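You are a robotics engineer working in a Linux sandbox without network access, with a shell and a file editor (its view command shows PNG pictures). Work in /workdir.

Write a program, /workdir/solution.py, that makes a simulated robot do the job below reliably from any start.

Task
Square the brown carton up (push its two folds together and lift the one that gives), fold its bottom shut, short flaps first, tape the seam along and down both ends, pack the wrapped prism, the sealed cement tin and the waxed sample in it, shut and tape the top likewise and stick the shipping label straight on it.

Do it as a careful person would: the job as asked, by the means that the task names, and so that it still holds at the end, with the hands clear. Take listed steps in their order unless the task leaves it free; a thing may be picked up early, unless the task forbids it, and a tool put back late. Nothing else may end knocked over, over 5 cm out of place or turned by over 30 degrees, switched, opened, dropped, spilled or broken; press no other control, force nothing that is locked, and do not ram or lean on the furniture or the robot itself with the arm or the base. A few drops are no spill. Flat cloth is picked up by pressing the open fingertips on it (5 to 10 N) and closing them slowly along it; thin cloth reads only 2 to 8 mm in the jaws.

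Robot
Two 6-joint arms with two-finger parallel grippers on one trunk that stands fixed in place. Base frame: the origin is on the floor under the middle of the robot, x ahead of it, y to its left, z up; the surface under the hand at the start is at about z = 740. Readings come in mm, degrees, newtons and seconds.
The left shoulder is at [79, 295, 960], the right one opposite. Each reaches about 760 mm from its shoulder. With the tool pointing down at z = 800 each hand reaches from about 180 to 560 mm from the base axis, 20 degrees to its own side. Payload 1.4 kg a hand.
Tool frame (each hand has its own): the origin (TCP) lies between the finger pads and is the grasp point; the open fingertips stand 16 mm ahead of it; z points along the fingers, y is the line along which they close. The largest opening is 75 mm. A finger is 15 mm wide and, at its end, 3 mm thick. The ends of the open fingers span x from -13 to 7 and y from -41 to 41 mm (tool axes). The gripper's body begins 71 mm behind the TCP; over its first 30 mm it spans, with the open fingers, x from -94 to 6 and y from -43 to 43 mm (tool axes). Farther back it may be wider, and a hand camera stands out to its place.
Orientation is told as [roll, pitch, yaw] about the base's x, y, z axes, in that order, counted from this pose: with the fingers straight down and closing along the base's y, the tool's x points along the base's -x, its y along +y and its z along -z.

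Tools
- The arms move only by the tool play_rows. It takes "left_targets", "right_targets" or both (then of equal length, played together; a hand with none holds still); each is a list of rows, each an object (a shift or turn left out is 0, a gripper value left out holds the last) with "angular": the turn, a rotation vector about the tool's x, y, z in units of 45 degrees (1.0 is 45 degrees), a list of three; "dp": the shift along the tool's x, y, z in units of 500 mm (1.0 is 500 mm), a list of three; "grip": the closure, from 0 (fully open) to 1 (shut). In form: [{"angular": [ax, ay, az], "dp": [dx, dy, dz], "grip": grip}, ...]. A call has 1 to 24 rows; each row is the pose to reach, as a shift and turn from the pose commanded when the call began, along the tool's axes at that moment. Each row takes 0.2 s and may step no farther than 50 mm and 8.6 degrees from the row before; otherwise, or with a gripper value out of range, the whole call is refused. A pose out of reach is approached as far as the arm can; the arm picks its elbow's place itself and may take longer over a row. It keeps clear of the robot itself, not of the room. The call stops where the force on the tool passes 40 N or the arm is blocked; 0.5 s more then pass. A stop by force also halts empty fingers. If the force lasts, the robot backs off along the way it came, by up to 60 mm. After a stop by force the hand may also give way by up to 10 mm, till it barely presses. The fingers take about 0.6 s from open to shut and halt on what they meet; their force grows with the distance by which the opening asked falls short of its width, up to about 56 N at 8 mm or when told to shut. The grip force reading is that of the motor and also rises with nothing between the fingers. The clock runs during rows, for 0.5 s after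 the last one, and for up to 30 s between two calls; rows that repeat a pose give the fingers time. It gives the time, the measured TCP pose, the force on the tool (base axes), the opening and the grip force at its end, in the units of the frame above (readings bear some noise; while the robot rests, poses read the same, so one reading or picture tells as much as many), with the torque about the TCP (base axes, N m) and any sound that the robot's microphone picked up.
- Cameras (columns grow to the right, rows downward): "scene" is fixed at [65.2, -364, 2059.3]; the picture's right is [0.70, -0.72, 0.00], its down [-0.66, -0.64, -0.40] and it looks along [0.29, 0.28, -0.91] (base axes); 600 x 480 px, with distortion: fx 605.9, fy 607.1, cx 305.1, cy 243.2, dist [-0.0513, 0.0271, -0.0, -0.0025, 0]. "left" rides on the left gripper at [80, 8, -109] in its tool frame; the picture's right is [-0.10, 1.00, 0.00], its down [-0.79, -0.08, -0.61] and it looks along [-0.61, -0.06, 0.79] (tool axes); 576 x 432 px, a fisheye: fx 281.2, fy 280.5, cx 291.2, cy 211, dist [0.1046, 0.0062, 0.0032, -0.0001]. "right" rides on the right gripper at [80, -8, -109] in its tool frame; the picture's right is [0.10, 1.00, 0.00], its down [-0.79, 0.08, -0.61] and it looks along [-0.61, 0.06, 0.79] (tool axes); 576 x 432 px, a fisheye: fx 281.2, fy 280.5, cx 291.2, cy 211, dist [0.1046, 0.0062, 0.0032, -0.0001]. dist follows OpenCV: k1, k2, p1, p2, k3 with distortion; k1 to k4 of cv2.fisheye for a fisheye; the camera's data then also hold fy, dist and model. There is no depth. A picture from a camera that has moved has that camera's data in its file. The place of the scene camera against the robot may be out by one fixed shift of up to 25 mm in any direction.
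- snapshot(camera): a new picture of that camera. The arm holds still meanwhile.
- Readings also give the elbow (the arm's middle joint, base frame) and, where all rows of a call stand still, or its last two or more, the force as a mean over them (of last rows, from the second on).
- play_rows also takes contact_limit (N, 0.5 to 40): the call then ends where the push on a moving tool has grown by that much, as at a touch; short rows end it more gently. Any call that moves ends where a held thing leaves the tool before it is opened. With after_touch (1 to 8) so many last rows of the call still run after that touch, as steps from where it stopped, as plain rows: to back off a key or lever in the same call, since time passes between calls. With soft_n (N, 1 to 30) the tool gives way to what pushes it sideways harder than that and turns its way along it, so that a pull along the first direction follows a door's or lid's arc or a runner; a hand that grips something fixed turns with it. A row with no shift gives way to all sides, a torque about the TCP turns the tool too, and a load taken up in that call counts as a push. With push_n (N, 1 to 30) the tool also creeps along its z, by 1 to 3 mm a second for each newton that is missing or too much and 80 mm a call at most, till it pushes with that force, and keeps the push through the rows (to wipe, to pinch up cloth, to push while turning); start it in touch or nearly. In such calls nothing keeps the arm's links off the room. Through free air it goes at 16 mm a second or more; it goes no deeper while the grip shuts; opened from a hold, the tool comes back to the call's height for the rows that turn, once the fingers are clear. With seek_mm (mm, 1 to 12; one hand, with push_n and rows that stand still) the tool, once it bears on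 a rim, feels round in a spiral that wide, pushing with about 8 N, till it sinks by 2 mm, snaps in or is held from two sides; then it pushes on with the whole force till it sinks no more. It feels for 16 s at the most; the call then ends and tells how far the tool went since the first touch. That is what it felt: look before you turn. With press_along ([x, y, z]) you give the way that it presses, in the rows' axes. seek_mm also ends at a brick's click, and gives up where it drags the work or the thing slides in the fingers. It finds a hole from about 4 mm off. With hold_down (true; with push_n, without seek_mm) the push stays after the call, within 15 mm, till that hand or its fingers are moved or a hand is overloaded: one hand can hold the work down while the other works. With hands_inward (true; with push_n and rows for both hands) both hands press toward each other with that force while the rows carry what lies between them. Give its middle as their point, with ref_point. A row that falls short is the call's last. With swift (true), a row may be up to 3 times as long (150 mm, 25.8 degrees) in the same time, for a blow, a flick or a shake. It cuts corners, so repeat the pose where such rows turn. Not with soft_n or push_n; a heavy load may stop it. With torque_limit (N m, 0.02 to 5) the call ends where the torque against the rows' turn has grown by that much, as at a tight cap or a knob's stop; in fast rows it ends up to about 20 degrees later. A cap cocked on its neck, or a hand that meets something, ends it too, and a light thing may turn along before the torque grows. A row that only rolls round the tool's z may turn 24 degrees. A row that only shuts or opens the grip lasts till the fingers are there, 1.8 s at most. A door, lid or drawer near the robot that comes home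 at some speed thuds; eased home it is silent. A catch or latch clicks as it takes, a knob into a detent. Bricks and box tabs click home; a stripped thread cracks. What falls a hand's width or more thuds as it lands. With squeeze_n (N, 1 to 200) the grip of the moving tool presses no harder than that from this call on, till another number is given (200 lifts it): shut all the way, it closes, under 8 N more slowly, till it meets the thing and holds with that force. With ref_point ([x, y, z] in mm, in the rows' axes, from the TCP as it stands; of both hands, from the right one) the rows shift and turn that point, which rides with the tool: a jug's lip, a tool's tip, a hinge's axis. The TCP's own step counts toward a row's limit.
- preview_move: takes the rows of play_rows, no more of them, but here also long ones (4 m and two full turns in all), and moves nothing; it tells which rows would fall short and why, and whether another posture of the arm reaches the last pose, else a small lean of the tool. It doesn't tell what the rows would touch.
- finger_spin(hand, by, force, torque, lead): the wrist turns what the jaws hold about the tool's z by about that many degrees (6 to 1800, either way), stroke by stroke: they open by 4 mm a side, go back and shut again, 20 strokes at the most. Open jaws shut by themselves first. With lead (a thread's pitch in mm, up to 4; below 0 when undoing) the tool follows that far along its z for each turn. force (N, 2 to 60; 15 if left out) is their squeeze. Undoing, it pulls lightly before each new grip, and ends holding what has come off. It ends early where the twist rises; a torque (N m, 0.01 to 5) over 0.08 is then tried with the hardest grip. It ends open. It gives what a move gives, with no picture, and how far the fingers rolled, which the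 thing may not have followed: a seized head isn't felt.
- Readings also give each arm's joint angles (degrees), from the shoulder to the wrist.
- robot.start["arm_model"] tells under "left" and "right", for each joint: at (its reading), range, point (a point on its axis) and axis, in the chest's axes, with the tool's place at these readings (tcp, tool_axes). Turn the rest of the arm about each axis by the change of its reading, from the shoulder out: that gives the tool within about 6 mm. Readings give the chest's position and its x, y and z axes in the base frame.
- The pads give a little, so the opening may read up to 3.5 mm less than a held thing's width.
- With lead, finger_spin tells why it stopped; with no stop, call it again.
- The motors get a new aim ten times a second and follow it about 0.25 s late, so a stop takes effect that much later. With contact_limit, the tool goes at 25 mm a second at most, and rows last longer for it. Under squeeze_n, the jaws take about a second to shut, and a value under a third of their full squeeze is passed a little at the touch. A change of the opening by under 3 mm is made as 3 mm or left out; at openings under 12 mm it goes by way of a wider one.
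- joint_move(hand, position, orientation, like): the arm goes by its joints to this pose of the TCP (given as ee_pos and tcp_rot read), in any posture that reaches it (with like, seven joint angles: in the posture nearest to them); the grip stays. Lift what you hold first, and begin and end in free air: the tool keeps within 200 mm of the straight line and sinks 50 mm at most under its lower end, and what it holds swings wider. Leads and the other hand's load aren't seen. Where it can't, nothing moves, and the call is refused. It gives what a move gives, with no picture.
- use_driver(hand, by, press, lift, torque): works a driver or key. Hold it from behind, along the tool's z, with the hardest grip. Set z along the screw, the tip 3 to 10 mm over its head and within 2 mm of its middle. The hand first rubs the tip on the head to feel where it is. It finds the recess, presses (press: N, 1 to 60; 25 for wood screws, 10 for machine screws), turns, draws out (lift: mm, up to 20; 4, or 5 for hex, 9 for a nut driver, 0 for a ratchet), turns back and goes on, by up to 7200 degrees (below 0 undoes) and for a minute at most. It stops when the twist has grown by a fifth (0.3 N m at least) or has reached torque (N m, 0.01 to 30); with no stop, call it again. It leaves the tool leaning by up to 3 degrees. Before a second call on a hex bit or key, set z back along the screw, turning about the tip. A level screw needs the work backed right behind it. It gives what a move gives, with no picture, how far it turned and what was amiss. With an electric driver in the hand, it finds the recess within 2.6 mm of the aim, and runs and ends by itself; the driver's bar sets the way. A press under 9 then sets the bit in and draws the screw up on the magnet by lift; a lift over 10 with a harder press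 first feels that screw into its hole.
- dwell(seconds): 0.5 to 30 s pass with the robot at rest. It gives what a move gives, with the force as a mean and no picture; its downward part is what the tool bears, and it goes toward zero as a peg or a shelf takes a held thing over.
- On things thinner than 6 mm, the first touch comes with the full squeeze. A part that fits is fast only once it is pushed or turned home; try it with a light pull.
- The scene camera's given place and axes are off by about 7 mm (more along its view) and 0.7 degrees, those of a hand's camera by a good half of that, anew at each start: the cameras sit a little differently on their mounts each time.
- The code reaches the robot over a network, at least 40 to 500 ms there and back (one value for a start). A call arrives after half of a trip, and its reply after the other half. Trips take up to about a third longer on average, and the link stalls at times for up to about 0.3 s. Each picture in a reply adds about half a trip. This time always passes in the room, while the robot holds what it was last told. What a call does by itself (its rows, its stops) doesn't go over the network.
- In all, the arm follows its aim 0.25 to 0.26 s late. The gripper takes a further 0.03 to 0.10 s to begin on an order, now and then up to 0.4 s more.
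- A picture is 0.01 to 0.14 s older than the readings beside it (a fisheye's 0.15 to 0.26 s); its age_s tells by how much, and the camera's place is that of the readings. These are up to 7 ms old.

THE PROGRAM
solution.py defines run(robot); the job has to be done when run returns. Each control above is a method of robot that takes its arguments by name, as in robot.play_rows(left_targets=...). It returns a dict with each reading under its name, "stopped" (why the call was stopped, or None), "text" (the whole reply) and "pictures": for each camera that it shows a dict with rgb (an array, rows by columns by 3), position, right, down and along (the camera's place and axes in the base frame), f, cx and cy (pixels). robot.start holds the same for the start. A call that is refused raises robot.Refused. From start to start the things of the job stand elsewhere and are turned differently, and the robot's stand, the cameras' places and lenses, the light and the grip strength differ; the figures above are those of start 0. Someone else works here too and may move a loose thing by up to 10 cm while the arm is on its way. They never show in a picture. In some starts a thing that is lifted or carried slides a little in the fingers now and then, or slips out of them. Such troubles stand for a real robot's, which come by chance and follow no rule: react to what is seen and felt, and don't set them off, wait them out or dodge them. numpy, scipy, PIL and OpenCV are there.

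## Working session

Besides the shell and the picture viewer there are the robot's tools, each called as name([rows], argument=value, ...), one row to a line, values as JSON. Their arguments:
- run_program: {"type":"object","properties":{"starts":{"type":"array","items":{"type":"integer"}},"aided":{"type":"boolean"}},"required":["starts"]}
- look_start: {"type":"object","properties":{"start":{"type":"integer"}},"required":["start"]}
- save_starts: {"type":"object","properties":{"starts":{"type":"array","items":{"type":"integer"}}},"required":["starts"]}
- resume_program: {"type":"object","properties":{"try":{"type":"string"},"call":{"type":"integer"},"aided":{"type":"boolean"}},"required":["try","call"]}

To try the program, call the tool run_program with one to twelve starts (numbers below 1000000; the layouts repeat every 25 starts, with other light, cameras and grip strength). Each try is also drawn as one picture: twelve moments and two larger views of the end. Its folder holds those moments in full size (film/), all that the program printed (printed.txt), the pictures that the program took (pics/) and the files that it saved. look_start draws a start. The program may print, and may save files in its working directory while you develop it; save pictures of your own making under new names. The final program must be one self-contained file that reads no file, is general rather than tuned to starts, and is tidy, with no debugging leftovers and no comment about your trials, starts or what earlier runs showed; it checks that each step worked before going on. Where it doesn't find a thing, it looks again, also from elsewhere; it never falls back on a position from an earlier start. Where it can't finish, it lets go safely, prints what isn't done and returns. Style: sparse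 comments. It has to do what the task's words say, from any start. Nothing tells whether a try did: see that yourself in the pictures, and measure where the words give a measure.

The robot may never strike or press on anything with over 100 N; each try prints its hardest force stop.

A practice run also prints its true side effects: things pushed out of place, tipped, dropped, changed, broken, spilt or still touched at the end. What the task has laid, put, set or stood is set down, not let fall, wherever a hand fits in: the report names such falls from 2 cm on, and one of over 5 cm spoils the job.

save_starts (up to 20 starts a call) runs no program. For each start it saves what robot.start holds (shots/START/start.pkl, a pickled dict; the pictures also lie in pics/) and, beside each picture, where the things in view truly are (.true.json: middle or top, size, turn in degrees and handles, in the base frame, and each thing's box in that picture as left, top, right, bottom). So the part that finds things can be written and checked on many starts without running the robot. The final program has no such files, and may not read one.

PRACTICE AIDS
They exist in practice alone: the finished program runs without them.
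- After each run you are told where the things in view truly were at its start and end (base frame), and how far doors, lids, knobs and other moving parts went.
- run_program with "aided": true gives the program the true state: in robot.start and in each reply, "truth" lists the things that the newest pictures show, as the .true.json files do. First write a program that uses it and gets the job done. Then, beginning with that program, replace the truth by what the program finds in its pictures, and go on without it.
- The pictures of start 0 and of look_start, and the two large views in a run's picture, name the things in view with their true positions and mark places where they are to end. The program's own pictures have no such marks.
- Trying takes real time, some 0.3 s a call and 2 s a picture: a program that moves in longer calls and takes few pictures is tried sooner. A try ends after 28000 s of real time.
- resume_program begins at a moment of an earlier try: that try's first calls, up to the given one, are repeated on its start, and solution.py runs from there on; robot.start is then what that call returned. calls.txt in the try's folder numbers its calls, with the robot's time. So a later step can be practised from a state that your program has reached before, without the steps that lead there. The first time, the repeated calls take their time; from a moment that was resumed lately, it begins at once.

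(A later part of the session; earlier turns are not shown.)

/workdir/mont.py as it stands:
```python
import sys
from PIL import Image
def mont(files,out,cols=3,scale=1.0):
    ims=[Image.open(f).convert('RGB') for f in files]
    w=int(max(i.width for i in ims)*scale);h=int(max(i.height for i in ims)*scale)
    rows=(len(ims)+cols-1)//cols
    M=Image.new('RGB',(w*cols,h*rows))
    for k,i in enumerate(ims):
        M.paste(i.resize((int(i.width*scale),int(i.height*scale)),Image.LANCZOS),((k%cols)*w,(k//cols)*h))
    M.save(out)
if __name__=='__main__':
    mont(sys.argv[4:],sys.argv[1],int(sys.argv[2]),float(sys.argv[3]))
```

```bash
cd /workdir && cat src/20_cam.py src/30_space.py src/45_choice.py src/60_work.py
```

```text
class View:
    """One picture with its camera."""

    def __init__(self, pic):
        self.rgb = np.ascontiguousarray(pic["rgb"])
        R = np.column_stack([pic["right"], pic["down"], pic["along"]])
        self.told = pose(pic["position"], Rotation.from_matrix(R).as_matrix())
        self.T = self.told.copy()
        self.f = vec(pic["f"], pic.get("fy", pic["f"]))
        self.c = vec(pic["cx"], pic["cy"])
        self.k = np.zeros(5)
        self.k[:len(pic.get("dist", []))] = pic.get("dist", [])
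        self.fisheye = pic.get("model") == "fisheye"
        self.h, self.w = self.rgb.shape[:2]

    def project(self, pts, T=None):
        T = self.T if T is None else T
        p = (np.asarray(pts, float) - T[:3, 3]) @ T[:3, :3]
        x, y, z = p[..., 0], p[..., 1], p[..., 2]
        k = self.k
        if self.fisheye:
            r = np.hypot(x, y) + 1e-9
            t = np.arctan2(r, z)
            t2 = t * t
            s = t * (1 + t2 * (k[0] + t2 * (k[1] + t2 * (k[2] + t2 * k[3])))) / r
            return np.stack([x * s, y * s], -1) * self.f + self.c
        z = np.maximum(z, 1.0)
        x, y = x / z, y / z
        r2 = np.minimum(x * x + y * y, 2.0)
        s = 1 + r2 * (k[0] + r2 * (k[1] + r2 * k[4]))
        u = x * s + 2 * k[2] * x * y + k[3] * (r2 + 2 * x * x)
        v = y * s + k[2] * (r2 + 2 * y * y) + 2 * k[3] * x * y
        return np.stack([u, v], -1) * self.f + self.c

    def rays(self, px):
        d = ((np.asarray(px, float) - self.c) / self.f).reshape(-1, 1, 2)
        if self.fisheye:
            d = d[:, 0]
            r = np.hypot(d[:, 0], d[:, 1]) + 1e-9
            t, k = r.copy(), self.k
            for _ in range(12):
                t2 = t * t
                t = 0.5 * t + 0.5 * r / (1 + t2 * (k[0] + t2 * (k[1] + t2 * (k[2] + t2 * k[3]))))
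            v = np.column_stack([d * (np.sin(t) / r)[:, None], np.cos(t)])
        else:
            v = np.column_stack([cv2.undistortPoints(d, np.eye(3), self.k)[:, 0], np.ones(len(d))])
            v /= np.linalg.norm(v, axis=1)[:, None]
        return (v @ self.T[:3, :3].T).reshape(np.shape(px)[:-1] + (3,))

    def on_level(self, px, z):
        v, o = self.rays(px), self.T[:3, 3]
        return o + v * ((z - o[2]) / np.minimum(v[..., 2], -1e-3))[..., None]

    def inside(self, px, margin=0):
        px = np.asarray(px)
        return ((px[..., 0] >= margin) & (px[..., 0] <= self.w - 1 - margin)
                & (px[..., 1] >= margin) & (px[..., 1] <= self.h - 1 - margin))

    def sample(self, px, image=None):
        px = np.asarray(px, np.float32)
        flat = px.reshape(-1, px.shape[-2], 2)
        image = self.rgb if image is None else image
        out = cv2.remap(image, flat, None, cv2.INTER_LINEAR)
        return out.reshape(px.shape[:-1] + image.shape[2:])


# Finger cross-sections in tool axes: z, x from, x to, thickness.
FINGER = [(16, -11, 5, 3), (6, -14, 7, 5), (-6, -19, 7, 9), (-20, -28, 8, 14), (-33, -41, 9, 20),
          (-45, -58, 11, 26), (-55, -80, 13, 33), (-66, -80, 14, 33)]
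TIP = vec(-3, 0, 16)
CAMERA_AT = {h: vec(80, -8 * SIDE[h], -109) for h in HANDS}


@functools.lru_cache(maxsize=None)
def hand_balls(hand, opening):
    """Balls (x, y, z, radius) that cover a gripper, in tool axes."""
    balls = []
    for z, x0, x1, thick in FINGER:
        for side in (-1, 1):
            for x in np.linspace(x0, x1, 2 + int((x1 - x0) / 25)):
                balls.append((x, side * opening / 2, z, 0))
                balls.append((x, side * (opening / 2 + thick * (1 if x > -50 else 0.5)), z, 0))
    balls += [(x, y, -76, 7) for x in (-87, -65, -44, -22, -1) for y in (-38, -13, 13, 38)]
    balls += [(-80, y, -95, 13) for y in (-12, 12)]
    balls += [(-44, 0, z, 31) for z in (-105, -125, -145, -166, -180)]
    balls += [(x, CAMERA_AT[hand][1], -120, 8) for x in (-5, 15, 35, 55)]
    balls.append((*(CAMERA_AT[hand] + vec(6, 0, -8)), 20))
    return np.array(balls, float)


def arm_balls(hand, q):
    """Balls that cover the wrist and the links, in the base frame."""
    shoulder, elbow, pitch, wrist, _ = arm_chain(hand, q)
    across = rz(SIDE[hand] * q[0])[:, 1]
    ahead = (wrist - pitch) / WRIST_LINK
    over = np.cross(ahead, across)
    balls = [(*(wrist + over * 45), 34), (*(wrist + over * 65), 32), (*(wrist + over * 45 - ahead * 35), 34)]
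    balls += [(*(pitch + across * s), 36) for s in (-14, 14)]
    crook = elbow + ry_about(across, q[1] + q[2] - 90) @ UP * 60
    balls += [(*(crook + (pitch - crook) * t), 34) for t in np.linspace(0, 0.86, 7)]
    balls += [(*(shoulder + (elbow - shoulder) * t), 44) for t in (0.5, 0.75, 1.0)]
    return np.array(balls)


def ry_about(axis, angle):
    return rotvec(axis * angle)


class Box:
    def __init__(self, T, low, high, name=""):
        low, high = np.asarray(low, float), np.asarray(high, float)
        self.R, self.mid, self.half = T[:3, :3], apply(T, (low + high) / 2), np.abs(high - low) / 2
        self.name = name

    def distance(self, pts):
        d = np.abs((pts - self.mid) @ self.R) - self.half
        return np.linalg.norm(np.maximum(d, 0), axis=-1) + np.minimum(d.max(-1), 0)


class Drum:
    def __init__(self, xy, radius, top, name=""):
        self.xy, self.radius, self.top, self.name = np.asarray(xy, float)[:2], radius, top, name

    def distance(self, pts):
        a = np.linalg.norm(pts[..., :2] - self.xy, axis=-1) - self.radius
        b = pts[..., 2] - self.top
        return np.hypot(np.maximum(a, 0), np.maximum(b, 0)) + np.minimum(np.maximum(a, b), 0)


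class Balls:
    def __init__(self, balls, name=""):
        self.balls, self.name = balls, name

    def distance(self, pts):
        return (np.linalg.norm(pts[..., None, :] - self.balls[:, :3], axis=-1) - self.balls[:, 3]).min(-1)


def moved(T, balls):
    return np.column_stack([apply(T, balls[:, :3]), balls[:, 3]])


def room(balls, things):
    return min([float((t.distance(balls[:, :3]) - balls[:, 3]).min()) for t in things] + [999.0])


def strain(q, spare):
    """How awkward a posture is: near a limit, stretched out, or with the wrist's axes in line."""
    return max(0, 10 - spare) ** 2 / 4 + max(0, 62 - q[2]) ** 2 / 40 + max(0, abs(q[4] - 90) - 58) ** 2 / 20


def choose(rig, hand, options, things, opening, clear=15.0, least=2.0):
    """The best of the options (cost, poses, value). A pose may come with things of its own, which it may touch."""
    arm, ranked = rig.arm[hand], []
    for cost, steps, value in options:
        steps = [step if isinstance(step, tuple) else (step, []) for step in steps]
        joints, worst = [], 0.0
        for T, _ in steps:
            q, spare = arm.solve(T)
            if spare < 2 or (joints and np.abs(q - joints[-1]).max() > 75):
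                break
            joints.append(q)
            worst = max(worst, strain(q, spare))
        else:
            ranked.append((cost + worst, len(ranked), joints, steps, value))
    best = (math.inf, None)
    for cost, _, joints, steps, value in sorted(ranked):
        if cost >= best[0]:
            break
        tight = clear
        for q, (T, touched) in zip(joints, steps):
            balls = arm.balls(q, opening)
            relief = np.maximum(0, clear + 2 - 0.13 * np.linalg.norm((balls[:, :3] - apply(T, TIP)) @ T[:3, ::2], axis=1))
            tight = min(tight, room(balls, list(things) + TRUNK), room(balls - np.outer(relief, (0, 0, 0, 1)), touched + [TABLE_TOP]))
            if tight < least or not rig.unfolded(hand, q):
                break
        else:
            best = min(best, (cost + (clear - tight) ** 2 / 4, value), key=lambda b: b[0])
    return best


def tip_on(point, R, toward, opening=0.0):
    """Pose whose fingertips' middle lies over `point`, their foremost corner in the plane there."""
    lead = np.abs(toward @ R[:, :2]) @ (8, opening / 2 + 3)
    return place(point - toward * lead, R, TIP)


def leaning(rng, direction, most, least=0.0):
    """A random tool orientation within so many degrees of a direction."""
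    slant = math.sqrt(rng.uniform(least ** 2, most ** 2))
    return axes(direction, x=(0.3, 0.5, 0.7)) @ rz(rng.uniform(0, 360)) @ ry(slant) @ rz(rng.uniform(0, 360))


HALF = vec(LENGTH / 2 + CARD, WIDTH / 2 + CARD, HEIGHT / 2)
RIM = HEIGHT / 2 + FLAP
LID = HEIGHT / 2 + CARD / 2


def carton_body(B, bottom=RIM, top=RIM):
    return Box(B, (-HALF[0], -HALF[1], -bottom), (HALF[0], HALF[1], top), "carton")


def resting(xy, yaw, spin, bottom, lift=0.0):
    """The carton's pose on the table; spin 0 is upright, -90 lying with its top away, 180 upside down."""
    R = rz(yaw) @ rx(spin)
    low = abs(R[2, 1]) * HALF[1] + max(R[2, 2] * bottom, -R[2, 2] * RIM)
    return pose((xy[0], xy[1], TABLE + low + lift), R)


def heading(B):
    return atan2d(B[1, 0], B[0, 0])


def turn_track(B, xy, yaw, by, bottom):
    spin = atan2d(B[2, 1], B[2, 2])

    def track(t):
        T = resting(B[:2, 3] + t * (xy - B[:2, 3]), heading(B) + t * wrap(yaw - heading(B)), spin + t * by, bottom)
        return shifted(T, UP * 10 * sind(180 * t))
    return track


def end_hold(rig, hand, track, by, bottom, things, tries=1500):
    """How one fingertip can press on its end wall and spin with it all along the track."""
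    spot = vec(SIDE[hand] * HALF[0], 0, 0 if bottom == RIM else 10)
    axis = track(0)[:3, 0]
    times = np.linspace(0, 1, 3 + abs(round(by / 45)))
    stations = [(t, track(t)) for t in times]
    bodies = [[carton_body(B, bottom)] for _, B in stations]

    def hold(R, roll, t, B):
        return tip_on(apply(B, spot), rotvec((axis * by + roll) * t) @ R, -SIDE[hand] * B[:3, 0])

    def options():
        for _ in range(tries):
            R = leaning(rig.rng, -SIDE[hand] * axis, 58)
            if rig.arm[hand].solve(hold(R, 0, 0, stations[0][1]))[1] > 3:
                for _ in range(4):
                    roll = np.cross(axis, rig.rng.normal(0, 10 + abs(by) * 0.35, 3))
                    yield (norm(roll) ** 2 / 300, [(hold(R, roll, t, B), body) for (t, B), body in zip(stations, bodies)],
                           functools.partial(hold, R, roll))
    return choose(rig, hand, options(), things, 0)


def turn_over(rig, B, xy, yaw, by, bottom, things, squeeze=7.0):
    track = turn_track(B, xy, yaw, by, bottom)
    holds = {}
    for h in HANDS:
        cost, holds[h] = end_hold(rig, h, track, by, bottom, things)
        log("hold", h, round(cost, 1), holds[h] and (holds[h].args[0][:, 2].round(2).tolist(), holds[h].args[1]))  # dev
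        if holds[h] is None:
            raise Trouble("no hold for turning the carton")

    def both(t, lift=0.0, off=0.0):
        T = shifted(track(t), UP * lift)
        return {h: shifted(holds[h](t, T), SIDE[h] * T[:3, 0] * off) for h in HANDS}

    def play(steps, rest=1):
        """Steps are (time along the track, lift, distance from the wall, squeeze)."""
        poses = [both(*step[:3]) for step in steps]
        return rig.run({h: [p[h] for p in poses] for h in HANDS}, rest=rest,
                       push={h: [-SIDE[h] * track(step[0])[:3, 0] * step[3] for step in steps] for h in HANDS})

    for h in HANDS:
        rig.travel(h, both(0, off=20)[h], things + [carton_body(B, bottom)], opening=0)
    play([(0, 0, off, 0) for off in (15, 10, 6, 3, 0, -2)] + [(0, 0, -2, squeeze * k / 4) for k in range(1, 5)])
    n = max(8, round(abs(by) / 4))
    play([(0, lift, -2, squeeze) for lift in (5, 12, 20, 25)] + [((k + 1) / n, 25, -2, squeeze) for k in range(n)], rest=2)
    rig.look("scene"); log(truth_box(1))  # dev
    play([(1, lift, -2, squeeze) for lift in (20, 14, 9, 5, 2, 0, -3)] + [(1, -3, -2, squeeze * k / 4) for k in (3, 2, 1, 0)]
         + [(1, 0, off, 0) for off in (3, 8, 15, 25)])
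    return track(1)


SIDES = [vec(1, 0, 0), vec(-1, 0, 0), vec(0, 1, 0), vec(0, -1, 0)]


def flap_frame(B, end, side, angle):
    """A flap's pose: its origin in the middle of its crease, z along it to its edge, x out of its outer face."""
    out = UP * end
    at = side * (HALF - CARD / 2) + out * (HEIGHT / 2 - 0.5 - CARD * abs(side[0]))
    return B @ pose(at, axes(out * cosd(angle) - side * sind(angle), x=side * cosd(angle) + out * sind(angle)))


def flap_plates(B, end, angles=(0, 0, 0, 0), thick=CARD):
    return [Box(flap_frame(B, end, side, angle), (-thick / 2, -half, 0), (thick / 2, half, FLAP), "flap")
            for side, angle, half in zip(SIDES, angles, (72, 72, 107, 107))]
```

```bash
cd /workdir && cat src/50_sight.py exp/lib.py dev.py mk.sh show.sh
```

```text
# Points on the outer and inner edges of the open fingers as the left camera sees them; the right one is its mirror.
FINGER_OUTLINE = [
    (-1, [(7, -41.2, 10.2), (7, -43.7, -4.7), (7, -47.1, -16.7), (7, -51.2, -26.6), (7, -55.0, -35.6), (7, -58.8, -44.9)]),
    (1, [(1.5, -37.5, 11.8), (-5.3, -37.5, 7.2), (-11, -37.5, 1), (-16, -37.5, -5.4), (-20.7, -37.5, -12.5), (-25.6, -37.5, -19.6)]),
    (1, [(7, 40.7, 7.6), (7, 43.4, -7.4), (7, 47.2, -18.8), (7, 50.9, -27.6), (7, 54.2, -35.6), (7, 57.0, -42.4)]),
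    (-1, [(-6.9, 37.5, 23.3), (-14.2, 37.5, 17.3), (-20.7, 37.5, 10), (-26, 37.5, 1.9), (-30.7, 37.5, -6.6), (-35.2, 37.5, -15.3)])]
LENGTH, WIDTH, HEIGHT, FLAP, CARD = 220.0, 150.0, 101.0, 76.0, 3.5
ARM_DOUBT = vec(1.2, 1.2, 1.2, 3, 3, 3, 4, 4, 4, 0.6, 0.6, 0.6, 3, 3, 5, 0.4, 0.4, 0.4)
SCENE_DOUBT = vec(14, 14, 20, 0.7, 0.7, 0.7)


def warmth(view):
    """Log of red over blue: card lies near 0.85, the table near -0.3, grey things near 0."""
    if not hasattr(view, "warm"):
        rgb = view.rgb.astype(np.float32) + 8
        view.warm = cv2.GaussianBlur(np.log(rgb[..., 0] / rgb[..., 2]), (0, 0), 0.7)
    return view.warm


def across(view, points, along, outward):
    """Pixels of edge points, and the picture's unit normals there, pointing outward."""
    px = view.project(points)
    t = view.project(points + along) - px
    n = np.column_stack([-t[:, 1], t[:, 0]]) / (np.linalg.norm(t, axis=1)[:, None] + 1e-9)
    return px, n * np.where(((view.project(points + outward) - px) * n).sum(1) < 0, -1, 1)[:, None]


def card_edges(view, px, normals, reach):
    """Searches along the normals for where card gives way to something colder."""
    steps = np.arange(-reach - 3, reach + 3.01, 0.5)
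    lines = px[:, None] + normals[:, None] * steps[None, :, None]
    warm, light, seen = view.sample(lines, warmth(view)), view.sample(lines).max(-1), view.inside(lines, 2)
    a, b = np.s_[:, :-12], np.s_[:, 12:]
    fits = seen[a] & seen[b] & (warm[a] > 0.4) & (warm[b] < 0.1) & (warm[a] - warm[b] > 0.5) & (light[b] > 70)
    slope = (warm[:, 5:-7] - warm[:, 7:-5]) * fits
    return slope.max(1) > 0.06, px + normals * steps[slope.argmax(1) + 6][:, None]


def flat_outline(eye):
    """Points and outward normals of the flat carton's outline as seen from `eye`, in its own frame."""
    left, right, end, wall = -LENGTH / 2, LENGTH / 2 + WIDTH, HEIGHT / 2 + FLAP, HEIGHT / 2
    edges = [((left, -wall + 6), (left, wall - 6), (-1, 0), 7, 0), ((right, -wall + 6), (right, wall - 6), (1, 0), 13, 5)]
    for s in (-1, 1):
        edges += [((left + 10, s * end), (30, s * end), (0, s), 3.5, 0), ((50, s * end), (100, s * end), (0, s), 13, 0),
                  ((120, s * end), (right - 10, s * end), (0, s), 13, 8),
                  ((left + 3, s * (wall + 8)), (left + 3, s * (end - 8)), (-1, 0), 6, 0),
                  ((right - 3, s * (wall + 8)), (right - 3, s * (end - 8)), (1, 0), 13, 6)]
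    points, normals = [], []
    for a, b, n, top, foot in edges:
        a, b, n = vec(*a, 0), vec(*b, 0), vec(*n, 0)
        for t in np.linspace(0, 1, int(norm(b - a) / 9)):
            p = a + (b - a) * t
            points.append(p + UP * (foot if (eye - p) @ n > 0 else top))
            normals.append(n)
    return np.array(points), np.array(normals)


def finger_edges(view, hand, mount, reach):
    """Model points, found pixels and normals on the outlines of the open fingers."""
    light = np.log(cv2.GaussianBlur(view.rgb.max(2).astype(np.float32), (0, 0), 0.8) + 40)
    steps = np.arange(-reach - 1, reach + 1.01, 0.25)
    found = []
    for side, points in FINGER_OUTLINE:
        points = np.array(points) * vec(1, -SIDE[hand], 1)
        px = view.project(points, mount)
        t = np.gradient(px, axis=0)
        n = np.column_stack([-t[:, 1], t[:, 0]]) / np.linalg.norm(t, axis=1)[:, None]
        n *= np.sign(n[:, :1]) * side * -SIDE[hand]
        line = view.sample(px[:, None] + n[:, None] * steps[None, :, None], light)
        rise = line[:, 8:] - line[:, :-8]
        good = rise.max(1) > 0.12
        found.append((points[good], (px + n * steps[rise.argmax(1) + 4][:, None])[good], n[good]))
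    return [np.vstack(part) for part in zip(*found)]


def on_table(x, y, yaw):
    return pose((x, y, TABLE), rz(yaw))


def adjust(rig, views, flat, flat_doubt=(30, 30, 5)):
    """Fits the errors of both arms and of the scene camera, and the flat carton's place, to pictures of it."""
    doubt = np.r_[ARM_DOUBT, ARM_DOUBT, SCENE_DOUBT, flat_doubt]

    def settle(x):
        x = x * doubt
        rig.arm["left"].set_error(x[:18])
        rig.arm["right"].set_error(x[18:36])
        rig.scene_error = pose(x[36:39], rotvec(x[39:42]))
        for view in views:
            rig.aim_view(view)
        return flat @ pose((x[42], x[43], 0), rz(x[44]))

    def misfit(x):
        place = settle(x)
        parts = [((v.project(apply(place, p)) - px) * n).sum(1) for v, p, px, n in outlines]
        parts += [((v.project(p, v.mount @ rig.arm[v.camera].mount) - px) * n).sum(1) for v, p, px, n in fingers]
        return np.concatenate(parts)

    x = np.zeros(len(doubt))
    for reach in (60, 40, 25, 14, 8, 4, 3):
        place, outlines, fingers = settle(x), [], []
        for view in views:
            points, outward = flat_outline(apply(inv(place), view.T[:3, 3]))
            outward = outward @ place[:3, :3].T
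            px, normals = across(view, apply(place, points), np.cross(outward, UP), outward)
            good, px = card_edges(view, px, normals, reach if view.fisheye else min(reach, 8))
            outlines.append((view, points[good], px[good], normals[good]))
            if view.fisheye:
                mount = view.mount @ rig.arm[view.camera].mount
                fingers.append((view, *finger_edges(view, view.camera, mount, min(reach, 14))))
        x = robust_fit(misfit, x, max(0.8, reach / 4), 1 / max(3, reach / 2))
    left_over = float(np.median(np.abs(misfit(x))))
    return settle(x), left_over


def robust_fit(misfit, x, scale, weight, rounds=2):
    """Gauss-Newton steps on Cauchy-weighted misfits, with a unit prior on x."""
    for _ in range(rounds):
        r = misfit(x)
        J = np.column_stack([(misfit(x + d * 1e-3) - r) / 1e-3 for d in np.eye(len(x))])
        step = np.zeros(len(x))
        for _ in range(6):
            w = weight ** 2 / (1 + ((r + J @ step) / scale) ** 2)
            step = -np.linalg.solve(J.T @ (J * w[:, None]) + np.eye(len(x)), J.T @ (w * r) + x)
        x = x + step
    return x


def survey_postures(rig, hand, target, things, count=6):
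    """Unlike postures from which the hand's camera sees the target."""
    arm, found = rig.arm[hand], []
    things = things + TRUNK + [rig.other(hand).bulk()]
    for tried in range(30000):
        q = rig.rng.uniform((-35, -20, 70, -45, 50, -100), (65, 60, 140, 80, 130, 100))
        T = fk(hand, q)
        sight = target - apply(T, CAMERA_AT[hand])
        if (T[:3, :3].T @ unit(sight) @ unit((-0.45, 0, 0.9)) > cosd(16) and 200 < norm(sight) < 330 + tried / 80
                and sight[2] < -170 and room(arm.balls(q), things) > 35 and rig.unfolded(hand, q)):
            found.append(q)
        if len(found) == 40:
            break
    chosen = [arm.aim]
    while len(chosen) <= min(count, len(found)):
        chosen.append(max(found, key=lambda q: min(norm((q - c) * vec(2, 1.5, 1, 1, 1, 0.5)) for c in chosen)))
    for k in range(1, len(chosen)):
        chosen[k:] = sorted(chosen[k:], key=lambda q: reach_of(q - chosen[k - 1]))
    return chosen[1:]


def viewing_posture(rig, hand, target, eye, things, slack=60.0):
    """A free posture with the hand's camera near `eye` and the target in the clear part of its picture."""
    arm, options = rig.arm[hand], []
    things = list(things) + TRUNK + [TABLE_TOP, rig.other(hand).bulk()]
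    sight = axes((-0.35, 0.04 * SIDE[hand], 0.93), x=(1, 0, 0)).T
    for k in range(400):
        off = rig.rng.normal(0, slack * k / 400, 3)
        R = axes(np.asarray(target) - eye - off, x=(-1, 0, -1)) @ rz(rig.rng.uniform(-130, 130)) @ sight
        q, spare = arm.solve(place(eye + off, R, CAMERA_AT[hand]))
        if spare > 4:
            options.append((norm(off) + 0.04 * reach_of(q - arm.aim) + max(0, 65 - q[2]), k, q))
    for _, _, q in sorted(options):
        if rig.unfolded(hand, q) and room(arm.balls(q), things) > 20:
            return q
    return None


import pickle, json, time, traceback
LOG=open('log.txt','w')
np.set_printoptions(precision=1,suppress=True,linewidth=220)
DEV={'n':0,'truth':{},'now':{},'clock':0,'views':[],'quiet':False}
def log(*a):
    print(*a,file=LOG); LOG.flush()
def dev_reply(rig,name,reply):
    DEV['n']+=1; DEV['clock']=reply.get('clock',DEV['clock']); DEV['last']=reply
    if name in('snapshot','start'):
        DEV['now']={t['name']:t for t in reply.get('truth',[]) or []}; DEV['truth'].update(DEV['now'])
def angles():
    N=DEV['now']
    return ' '.join(f"{''.join(w[0] for w in k[13:].replace('back','Kack').split()).replace('bf','b').replace('tf','t')}={t['now']:.0f}" for k,t in sorted(N.items(),key=lambda kt:kt[0].split()[-2:][::-1]) if 'now' in t)+' '+' '.join(str(v) for k,v in N.get('brown carton',{}).items() if k in('centre','yaw','tilt'))
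def dev_view(rig,view):
    view.n=DEV['n']; view.truth=DEV['now']; DEV['views'].append(view)
    if not DEV['quiet']: log(DEV['n'],'snap',view.camera,angles())
def dev_reach(arm,path):
    sp=[(arm.solve(p)[1],k) for k,p in enumerate(path) if np.ndim(p)==2]
    if sp and min(sp)[0]<0: log('!! spare',arm.hand,round(min(sp)[0],1),arm.solve(path[min(sp)[1]])[0])
def dev_moved(rig,hands,r):
    extra=[l for l in r['text'].split('\n') if l and not l.startswith(('stops so','left_','right_','clock','chest','left joints','right joints'))]
    if DEV['quiet'] and not extra: return
    def one(h):
        a=rig.arm[h]
        return f"{h[0]} {a.now[:3,3].round()} e{a.now[:3,3]-a.goal[:3,3]}/{gap(a.now,a.goal)[1]:.1f} F{a.force.round()} o{a.opening:.1f} g{r[h+'_finger_force']:.0f}"
    log(DEV['n'],f"t{r['clock']:.0f}",' | '.join(' '.join(one(h).replace('. ',' ').replace('.]',']').split()) for h in hands),extra or '')
def truth_flat():
    tr=DEV['truth']; a,b=np.array(tr['brown carton']['centre']),np.array(tr['brown carton back wall']['pivot'])
    return pose([a[0],a[1],740],rz(atan2d(b[1]-a[1],b[0]-a[0])))
def truth_things(skip=()):
    out=[]
    for n,t in DEV['truth'].items():
        if any(s in n for s in skip): continue
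        if n in('sealed cement tin','waxed sample'): out.append(Drum(t['centre'],t['size'][0]/2,780,n))
        elif n in('wrapped prism','label feeder','red tape gun','carton leaflet','shipping label'):
            s=t['size']; out.append(Box(on_table(*t['centre'][:2],t['yaw']),[-s[0]/2,-s[1]/2,0],[s[0]/2,s[1]/2,t['foot_top_z'][1]-740],n))
    return out
def check(rig,h,T,op,things):
    a=rig.arm[h]; q,sp=a.solve(T); B=a.balls(q,op)
    return round(sp),{t.name[:9]:round(room(B,[t])) for t in things if room(B,[t])<25}
def save_views():
    for v in DEV['views']: v.__dict__.pop('warm',None)
    pickle.dump([v.__dict__ for v in DEV['views']],open('views.pkl','wb'))
def state(rig):
    return {h:dict(error=a.error.round(3).tolist(),command=a.command.round(3).tolist(),aim=a.aim.round(3).tolist(),lean=a.lean.round(2).tolist(),sure=a.sure) for h,a in rig.arm.items()}|{'scene':rig.scene_error.round(5).tolist(),'truth':DEV['truth'],'n':DEV['n']}
def mark(rig,name,**extra):
    json.dump(state(rig)|{k:np.asarray(v).tolist() for k,v in extra.items()},open(f'mark_{name}.json','w')); log('MARK',name,DEV['n'])
def restore(rig,S):
    for h,a in rig.arm.items():
        a.set_error(np.array(S[h]['error'])); a.command,a.aim,a.lean=[np.array(S[h][k]) for k in('command','aim','lean')]; a.sure=S[h]['sure']; a.aim=np.clip(a.aim,JOINT_LOW,JOINT_HIGH)
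    rig.scene_error=np.array(S['scene']); DEV['truth']={**S['truth'],**DEV['truth']}; DEV['n']=S['n']
def run(robot):
    rig=Rig(robot); dev_reply(rig,'start',robot.start); DEV['n']=0
    if 'SAVED' in globals(): restore(rig,SAVED)
    try: main(rig)
    except Exception: log(traceback.format_exc()[-900:])
    save_views()
PARK={h:pose([300,-430*SIDE[h],1000],DOWN_AXES) for h in HANDS}
def aided_calibrate(rig):
    TH=truth_things()
    for h in HANDS: rig.resync(h)
    rig.go_both(PARK['left'],PARK['right'],mm=40)
    V=[rig.look('scene')]; C=truth_flat(); TH=truth_things()+[Box(pose(),(0,-900,0),(900,900,790))]
    DEV['quiet']=True
    for h in HANDS:
        for q in survey_postures(rig,h,apply(C,[75,0,10]),TH):
            rig.travel(h,q,TH,rest=2); V.append(rig.look(h))
        rig.travel(h,PARK[h],TH)
    DEV['quiet']=False
    C,res=adjust(rig,V,C,(.3,.3,.05)); log('res',res,[a.error for a in rig.arm.values()])
    return C
def lowest(h,T,op): 
    B=moved(T,hand_balls(h,op)); return (B[:,2]-B[:,3]).min()
def torques(rig,h):
    a=rig.arm[h]; t=-jacobian(h,a.q).T@np.r_[a.force,a.moment]; log('    ',h,'lead',a.command-a.q,'tau',t)
def peek(rig,h,target,off,TH,slack=60):
    q=viewing_posture(rig,h,target,np.asarray(target)+off,TH,slack)
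    if q is None: log('no view',off); return
    rig.travel(h,q,TH,rest=2); return rig.look(h)
ROLLER=vec(236,-35,0)
def gunpose(S,x,z,psi):
    R=np.column_stack([(-cosd(psi),0,-sind(psi)),(-sind(psi),0,cosd(psi)),(0,1,0)])
    return S@place((x,0,z),R,ROLLER)
def grasp(x,tilt,rev,z=0): return pose((x,0,z),ry(-tilt)@axes(-UP,x=(1 if rev else -1,0,0)))
def truth_gun():
    t=DEV['truth']['red tape gun']; return pose(t['handles'][0],rz(t['yaw']))
def tr(name): 
    t=DEV['now'].get(name); return name+' '+(' '.join(f"{k}={v}" for k,v in t.items() if k not in('name','box','size')) if t else 'unseen')
GUN_BALLS=np.array([(x,0,0,19) for x in(-50,-20,10,40,65)]+[(128+30*cosd(t),26+30*sind(t),0,33) for t in range(0,360,45)]+[(x,y,z,15) for x,y in((236,-35),(215,-20),(190,-15)) for z in(-15,15)],float)
def hold_gun(rig,g):
    a=rig.arm['right']; a.weight=(4.2,apply(inv(g),(115,15,0))); a.load=moved(inv(g),GUN_BALLS)
def truth_box(say=0):
    N=DEV['now']; th=90
    for k in('left','right','back'):
        if f'brown carton {k} wall' in N: th=N[f'brown carton {k} wall']['now']; th=180-th if k=='back' else th
    c=75*cosd(th); W={'front':vec(-c,76.75*sind(th),0),'back':vec(c,-76.75*sind(th),0),'left':vec(-111.75,0,0),'right':vec(111.75,0,0)}; P=[];Q=[]
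    for k,w in W.items():
        n='brown carton' if k=='front' else f'brown carton {k} wall'
        if n in N: P.append(w); Q.append(N[n]['centre'])
        for e,s in(('top',1),('bottom',-1)):
            n=f'brown carton {k} {e} flap'
            if n in N: P.append(w+UP*s*(50 if k in('front','back') else 46.5)); Q.append(N[n]['pivot'])
    if len(P)<3: return None
    P,Q=np.array(P),np.array(Q); R=Rotation.align_vectors(Q-Q.mean(0),P-P.mean(0))[0].as_matrix(); B=place(Q.mean(0),R,P.mean(0))
    return f"box {B[:3,3]} yaw {heading(B):.1f} spin {atan2d(B[2,1],B[2,2]):.1f} tip {math.degrees(math.asin(B[2,0])):.1f} th {th:.1f}" if say else B
def aided_square(rig,C):
    TH=truth_things()+[Box(C,(-110,-127,0),(260,127,13),'flat')]; u=C[:3,0]
    def tip(h,s,z,tilt,op):
        R=C[:3,:3]@ry(SIDE[h]*tilt)@axes(-UP,x=(0,-1,0))
        y=-SIDE[h]*np.sign(R[:,1]@C[:3,0])*(op/2+3)
        return place(apply(C,(s,0,z)),R,(-3,y,16))
    L=lambda s,z:tip('left',s,z,35,0); R=lambda s,z,t=30:tip('right',s,z,t,10)
    rig.travel('left',L(-118,28),TH,opening=0); rig.travel('right',R(269,30),TH,opening=10)
    rig.go_both(L(-118,0),R(269,5),mm=5)
    rig.run({'left':[L(-118,3.4)]},push={'left':-UP*20+u*5},rest=2)
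    def at(h,op): 
        T=rig.arm[h].now; y=-SIDE[h]*np.sign(T[:3,1]@u)*(op/2+3); return apply(inv(C)@T,(-3,y,16))
    z=at('right',10)[2]+2
    rig.go('right',R(267,z),R(248,z),mm=4); f0=0
    for f in (6,12,18,24):
        F=np.linspace(f0,f,3); zz=z+15 if f0 else z; f0=f
        rig.run({'right':[R(250,zz)]*3,'left':[L(-118,3.4)]*3},push={'right':[-u*x for x in F],'left':[-UP*20+u*(5+.6*x) for x in F]},rest=0)
        if zz==z: rig.go('right',R(250,z+15),mm=4,push=-u*f)
        rig.look('right')
        if DEV['now']['brown carton back wall']['now']<175: break
    else: raise Trouble('shut')
    log('opened at',f)
    def arc(t): return R(99+150*cosd(t),150*sind(t)+3.5,30-t*.1)
    def force(t,f): return -unit(u*(220+150*cosd(t))+UP*150*sind(t))*f
    A=np.arange(182-DEV['now']['brown carton back wall']['now'],90,3)
    rig.run({'right':[arc(t) for t in A]},push={'right':[force(t,np.interp(t,[12,30,60,90],[14,11,8,6])) for t in A]},rest=0)
    rig.run({'right':[arc(t) for t in (91,93,95)]},push={'right':[force(90,5)-UP*f for f in(3,7,10)]},rest=1)
    rig.run({'left':[L(-118,3.4)]*2},push={'left':[-UP*10+u*2,-UP*0]}); rig.go('left',L(-150,60),shifted(L(-270,170),vec(-70,0,0)),mm=25)
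    A=np.arange(99,147.1,3); rig.run({'right':[arc(t) for t in A]},push={'right':[-u*np.interp(t,[100,140],[3,0])-UP*np.interp(t,[100,120,140],[11,7,5]) for t in A]},rest=2); rig.look('right'); log(truth_box(1))
    A=np.arange(144,87,-4); rig.run({'right':[arc(t) for t in A]},push={'right':[-UP*np.interp(t,[100,140],[0,4]) for t in A]},rest=2)
    rig.go('right',shifted(arc(85),u*40+UP*40)); rig.look('scene'); log(truth_box(1))
import pickle,json,glob,os,sys,time
def log(*a): print(*a)
def dev_reply(*a): pass
dev_view=dev_reach=dev_moved=dev_reply
for _f in sorted(glob.glob('/workdir/src/[1-8]*.py')): exec(compile(open(_f).read(),_f,'exec'))
from PIL import Image
np.set_printoptions(precision=1,suppress=True,linewidth=200)
def load_view(png):
    d=json.load(open(png[:-4]+'.json')); d['rgb']=np.array(Image.open(png).convert('RGB')); return View(d)
def start_truth(s):
    T={}
    for c in ['scene','left','right']:
        for t in json.load(open(f'/workdir/shots/{s}/pics/000_{c}.true.json'))['things']: T[t['name']]=t
    return T
def tile(ims,cols,out):
    h=max(i.shape[0] for i in ims); w=max(i.shape[1] for i in ims)
    M=np.zeros((h*((len(ims)+cols-1)//cols),w*cols,3),np.uint8)
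    for k,i in enumerate(ims): M[(k//cols)*h:(k//cols)*h+i.shape[0],(k%cols)*w:(k%cols)*w+i.shape[1]]=i
    Image.fromarray(M).save(out)
class FakeRobot:
    Refused=RuntimeError
    def __init__(s,n): s.start=pickle.load(open(f'/workdir/shots/{n}/start.pkl','rb'))
def load_views(run):
    out=[]
    for d in pickle.load(open(f'/workdir/runs/{run}/views.pkl','rb')):
        v=View.__new__(View); v.__dict__.update(d); out.append(v)
    return out
def gaze(v,target,width,size=420,up=(0,0,1),marks=()):
    """undistorted look at target, `width` mm wide"""
    o=v.T[:3,3]; a=unit(np.asarray(target,float)-o); r=unit(np.cross(a,up)); d=np.cross(a,r)
    s=(np.arange(size)/size-.5)*width; P=np.asarray(target,float)+s[None,:,None]*r+s[:,None,None]*d
    im=cv2.remap(v.rgb,v.project(P).astype(np.float32),None,cv2.INTER_CUBIC)
    for m in marks:
        w=m-o; w=w*((np.asarray(target)-o)@a)/(w@a); cv2.circle(im,(int((w@r/width+.5)*size),int((w@d/width+.5)*size)),1,(0,255,0),-1)
    return im
def bright(im,g=0.7): return (255*(im/255.)**g).astype(np.uint8)
def last_run(): return sorted(os.listdir('/workdir/runs'),key=lambda r:int(r.split('_')[0]))[-1]
#!/bin/bash
# mk.sh experiment.py [mark.json] -> solution.py (dev build)
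cd /workdir
cat src/[1-8]*.py exp/lib.py > solution.py
[ -n "$2" ] && python3 -c "import json,sys;print('SAVED='+repr(json.load(open('$2'))))" >> solution.py
cat $1 >> solution.py; python3 -m py_compile solution.py
#!/bin/bash
# show.sh [cols] [scale] : montage of the latest run's pictures + log
R=$(ls -d /workdir/runs/* | sort -V | tail -1); echo $R
cut -c1-${W:-230} $R/log.txt | tail -${N:-60}
F=$(ls $R/pics/*.png | grep -v /000_ | grep "${G:-png}" | tail -${K:-12})
[ -n "$F" ] && python3 /workdir/mont.py /workdir/v/a.png ${1:-4} ${2:-0.7} $F
```

```bash
cd /workdir && cat exp/e15.py; ls runs | tail -20; cat shots/3/*.true.json | head -c 3000; ls shots/3 shots/3/pics
```

```text
def main(rig):
    C=aided_calibrate(rig); DEV['quiet']=True; h='right'
    TH=truth_things(); G=truth_gun(); N=grasp(18,0,0,-4)
    rig.travel(h,shifted(G@N,UP*70),TH,opening=60); rig.go(h,G@N,mm=12); rig.grip(h,0)
    G2=shifted(turned(G,rz(38),apply(G,(110,15,0))),vec(-50,-110,0))
    rig.go(h,shifted(G2@N,UP*2),mm=10,deg=4); rig.grip(h,60); rig.go(h,shifted(G2@N,UP*70)); rig.look(h)
    aided_square(rig,C); mark(rig,'over'); B=truth_box(); TH=truth_things()
    turn_over(rig,B,vec(450,-110),-80,-90,RIM,TH)
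    rig.look('scene'); log(truth_box(1)); mark(rig,'stand')
018_start20
019_start3
020_start3
021_start3
022_start3
023_start3
024_start3
025_start3
026_start3
027_start3
028_start3
029_start3
030_start3
031_start3
032_start3
033_start3
034_start3
035_start3
036_start28
036_start53
shots/3:
pics
start.pkl

shots/3/pics:
000_left.json
000_left.png
000_left.true.json
000_right.json
000_right.png
000_right.true.json
000_scene.json
000_scene.png
000_scene.true.jsoncat: 'shots/3/*.true.json': No such file or directory
```

View /workdir/start0/pics/000_scene.png

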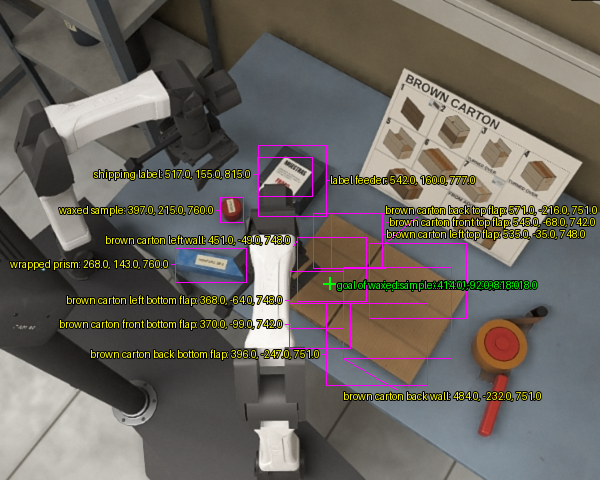

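```bash
cd /workdir && ls runs/036_start28 runs/036_start28/film; tail -12 runs/036_start28/log.txt | cut -c1-250; tail -12 runs/036_start28/calls.txt | cut -c1-200; cat shots/3/pics/000_scene.true.json | python3 -c "
import json,sys
for t in json.load(sys.stdin)['things']: print({k:v for k,v in t.items() if k!='box'})"; ls v
```

```text
runs/036_start28:
calls.txt
film
film.png
log.txt
mark_over.json
mark_stand.json
pics
printed.txt
solution.py
views.pkl

runs/036_start28/film:
00_0s.png
01_13s.png
02_25s.png
03_48s.png
04_65s.png
05_79s.png
06_93s.png
07_108s.png
08_122s.png
09_150s.png
10_160s.png
11_165s.png
3 t5 l [ 301 432 1001] e[1.1 1.6 1.2]/0.6 F[-2 -2 -1] o75.1 g0 | r [ 300 -431 998] e[ 0.4 -0.7 -1.8]/0.6 F[-1 1 -2] o75.1 g0 
4 snap scene Kb=0 Kt=0 Kw=178 [462.0, -30.0, 742.0] -95.0 0
res 0.4602772324576589 [array([ 0. ,  0.5, -0.4,  2.1,  0.6,  0.7,  0.1,  1.1, -0.4,  0.2,  0. ,  0.1, -1.6, -3.3, -1.4, -0.3,  0.2,  0. ]), array([-0.3,  0.6,  0.9, -3.4, -0.2,  3.5,  2.1,  2.7, -1. , -0.4, -0.1,  0.2,  0.2, -2.2, -3. , -0.2, -0.3, 
opened at 18
box [471.   39.1 796.6] yaw -95.8 spin -89.9 tip 0.4 th 135.0
box [464.3 -26.3 818.5] yaw -95.4 spin -90.0 tip -0.2 th 85.2
MARK over 63
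hold left 2.2 ([0.69, -0.62, -0.36], array([-11.4,   1.1,  13.2]))
hold right 0.4 ([0.62, 0.76, -0.18], array([ 6.6, -0.6, -8.7]))
box [460.8 -17.4 815. ] yaw -81.3 spin -90.1 tip -0.4 th 71.8
box [459.3  -8.6 816.8] yaw -81.4 spin -90.1 tip -0.1 th 77.7
MARK stand 71
60 132.6 s snapshot
61 136.8 s play_rows
62 138.3 s play_rows
63 138.5 s snapshot
64 144.4 s play_rows
65 149.9 s play_rows
66 152.9 s play_rows
67 156.4 s play_rows
68 160.1 s play_rows
69 160.3 s snapshot
70 164.5 s play_rows
71 164.7 s snapshot
{'name': 'brown carton', 'centre': [462.0, -30.0, 742.0], 'size': [220.0, 101.0, 4.0], 'yaw': -95.0, 'tilt': 0, 'foot_top_z': [740.0, 743.0]}
{'name': 'wrapped prism', 'centre': [276.0, 168.0, 760.0], 'size': [160.0, 40.0, 40.0], 'yaw': 108.0, 'tilt': 0, 'foot_top_z': [740.0, 780.0]}
{'name': 'brown carton inside', 'top': [418.0, -26.0, 818.0], 'size': [208.0, 138.0], 'yaw': -95.0}
{'name': 'sealed cement tin', 'centre': [375.0, 173.0, 760.0], 'size': [54.0, 54.0, 40.0], 'yaw': 152.0, 'tilt': 0, 'foot_top_z': [740.0, 780.0]}
{'name': 'waxed sample', 'centre': [329.0, 332.0, 760.0], 'size': [50.0, 50.0, 40.0], 'yaw': 135.0, 'tilt': 0, 'foot_top_z': [740.0, 780.0]}
{'name': 'shipping label', 'centre': [459.0, 256.0, 815.0], 'size': [76.0, 114.0, 0.0], 'yaw': -72.0, 'tilt': 0, 'foot_top_z': [814.0, 816.0]}
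{'name': 'brown carton left bottom flap', 'centre': [381.0, 13.0, 748.0], 'handles': [[349.0, -8.0, 749.0]], 'moves': 'turns', 'axis': [-0.1, -0.99, 0.03], 'pivot': [419.0, 9.0, 748.0], 'now': 0.0, 'shut_open': [90.0, 0.0]}
{'name': 'brown carton front bottom flap', 'centre': [373.0, -22.0, 742.0], 'handles': [[347.0, 16.0, 742.0]], 'moves': 'turns', 'axis': [0.1, 1.0, 0.0], 'pivot': [411.0, -26.0, 742.0], 'now': 0.0, 'shut_open': [90.0, 0.0]}
{'name': 'label feeder', 'centre': [484.0, 264.0, 777.0], 'size': [120.0, 118.0, 75.0], 'yaw': -72.0, 'tilt': 0, 'foot_top_z': [740.0, 815.0]}
{'name': 'brown carton back bottom flap', 'centre': [359.0, -171.0, 751.0], 'handles': [[326.0, -204.0, 751.0]], 'moves': 'turns', 'axis': [-0.1, -1.0, 0.0], 'pivot': [397.0, -175.0, 751.0], 'now': 0.0, 'shut_open': [90.0, 0.0]}
{'name': 'brown carton left wall', 'centre': [465.0, 5.0, 748.0], 'moves': 'turns', 'axis': [-1.0, 0.1, 0.0], 'pivot': [458.0, -70.0, 749.0], 'now': 2.0, 'shut_open': [90.0, 0.0]}
{'name': 'brown carton back wall', 'centre': [448.0, -180.0, 751.0], 'moves': 'turns', 'axis': [-1.0, 0.1, 0.0], 'pivot': [437.0, -289.0, 749.0], 'now': 178.0, 'shut_open': [90.0, 0.0]}
{'name': 'brown carton left top flap', 'centre': [550.0, -4.0, 748.0], 'handles': [[579.0, -6.0, 748.0]], 'moves': 'turns', 'axis': [0.1, 0.99, -0.03], 'pivot': [512.0, 0.0, 748.0], 'now': 0.0, 'shut_open': [90.0, 0.0]}
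{'name': 'brown carton front top flap', 'centre': [550.0, -39.0, 742.0], 'handles': [[580.0, -42.0, 742.0]], 'moves': 'turns', 'axis': [-0.1, -1.0, 0.0], 'pivot': [512.0, -35.0, 742.0], 'now': 0.0, 'shut_open': [90.0, 0.0]}
{'name': 'brown carton back top flap', 'centre': [536.0, -188.0, 751.0], 'handles': [[566.0, -191.0, 751.0]], 'moves': 'turns', 'axis': [0.1, 1.0, 0.0], 'pivot': [498.0, -184.0, 751.0], 'now': 0.0, 'shut_open': [90.0, 0.0]}
a.png
b.png
```

```bash
cd /workdir && python3 mont.py v/a.png 2 1.0 runs/036_start28/film/0[89]*.png runs/036_start28/film/1*.png; ls pics | head; ls runs/036_start28/pics | head -50
```

```text
000_left.json
000_left.png
000_right.json
000_right.png
000_scene.json
000_scene.png
004_scene.json
004_scene.png
006_left.json
006_left.png
009_left.json
009_left.png
012_left.json
012_left.png
014_left.json
014_left.png
018_left.json
018_left.png
022_left.json
022_left.png
026_right.json
026_right.png
029_right.json
029_right.png
031_right.json
031_right.png
034_right.json
034_right.png
036_right.json
036_right.png
040_right.json
040_right.png
051_right.json
051_right.png
063_right.json
063_right.png
065_right.json
065_right.png
068_right.json
068_right.png
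077_right.json
077_right.png
080_scene.json
080_scene.png
088_scene.json
088_scene.png
090_scene.json
090_scene.png
```

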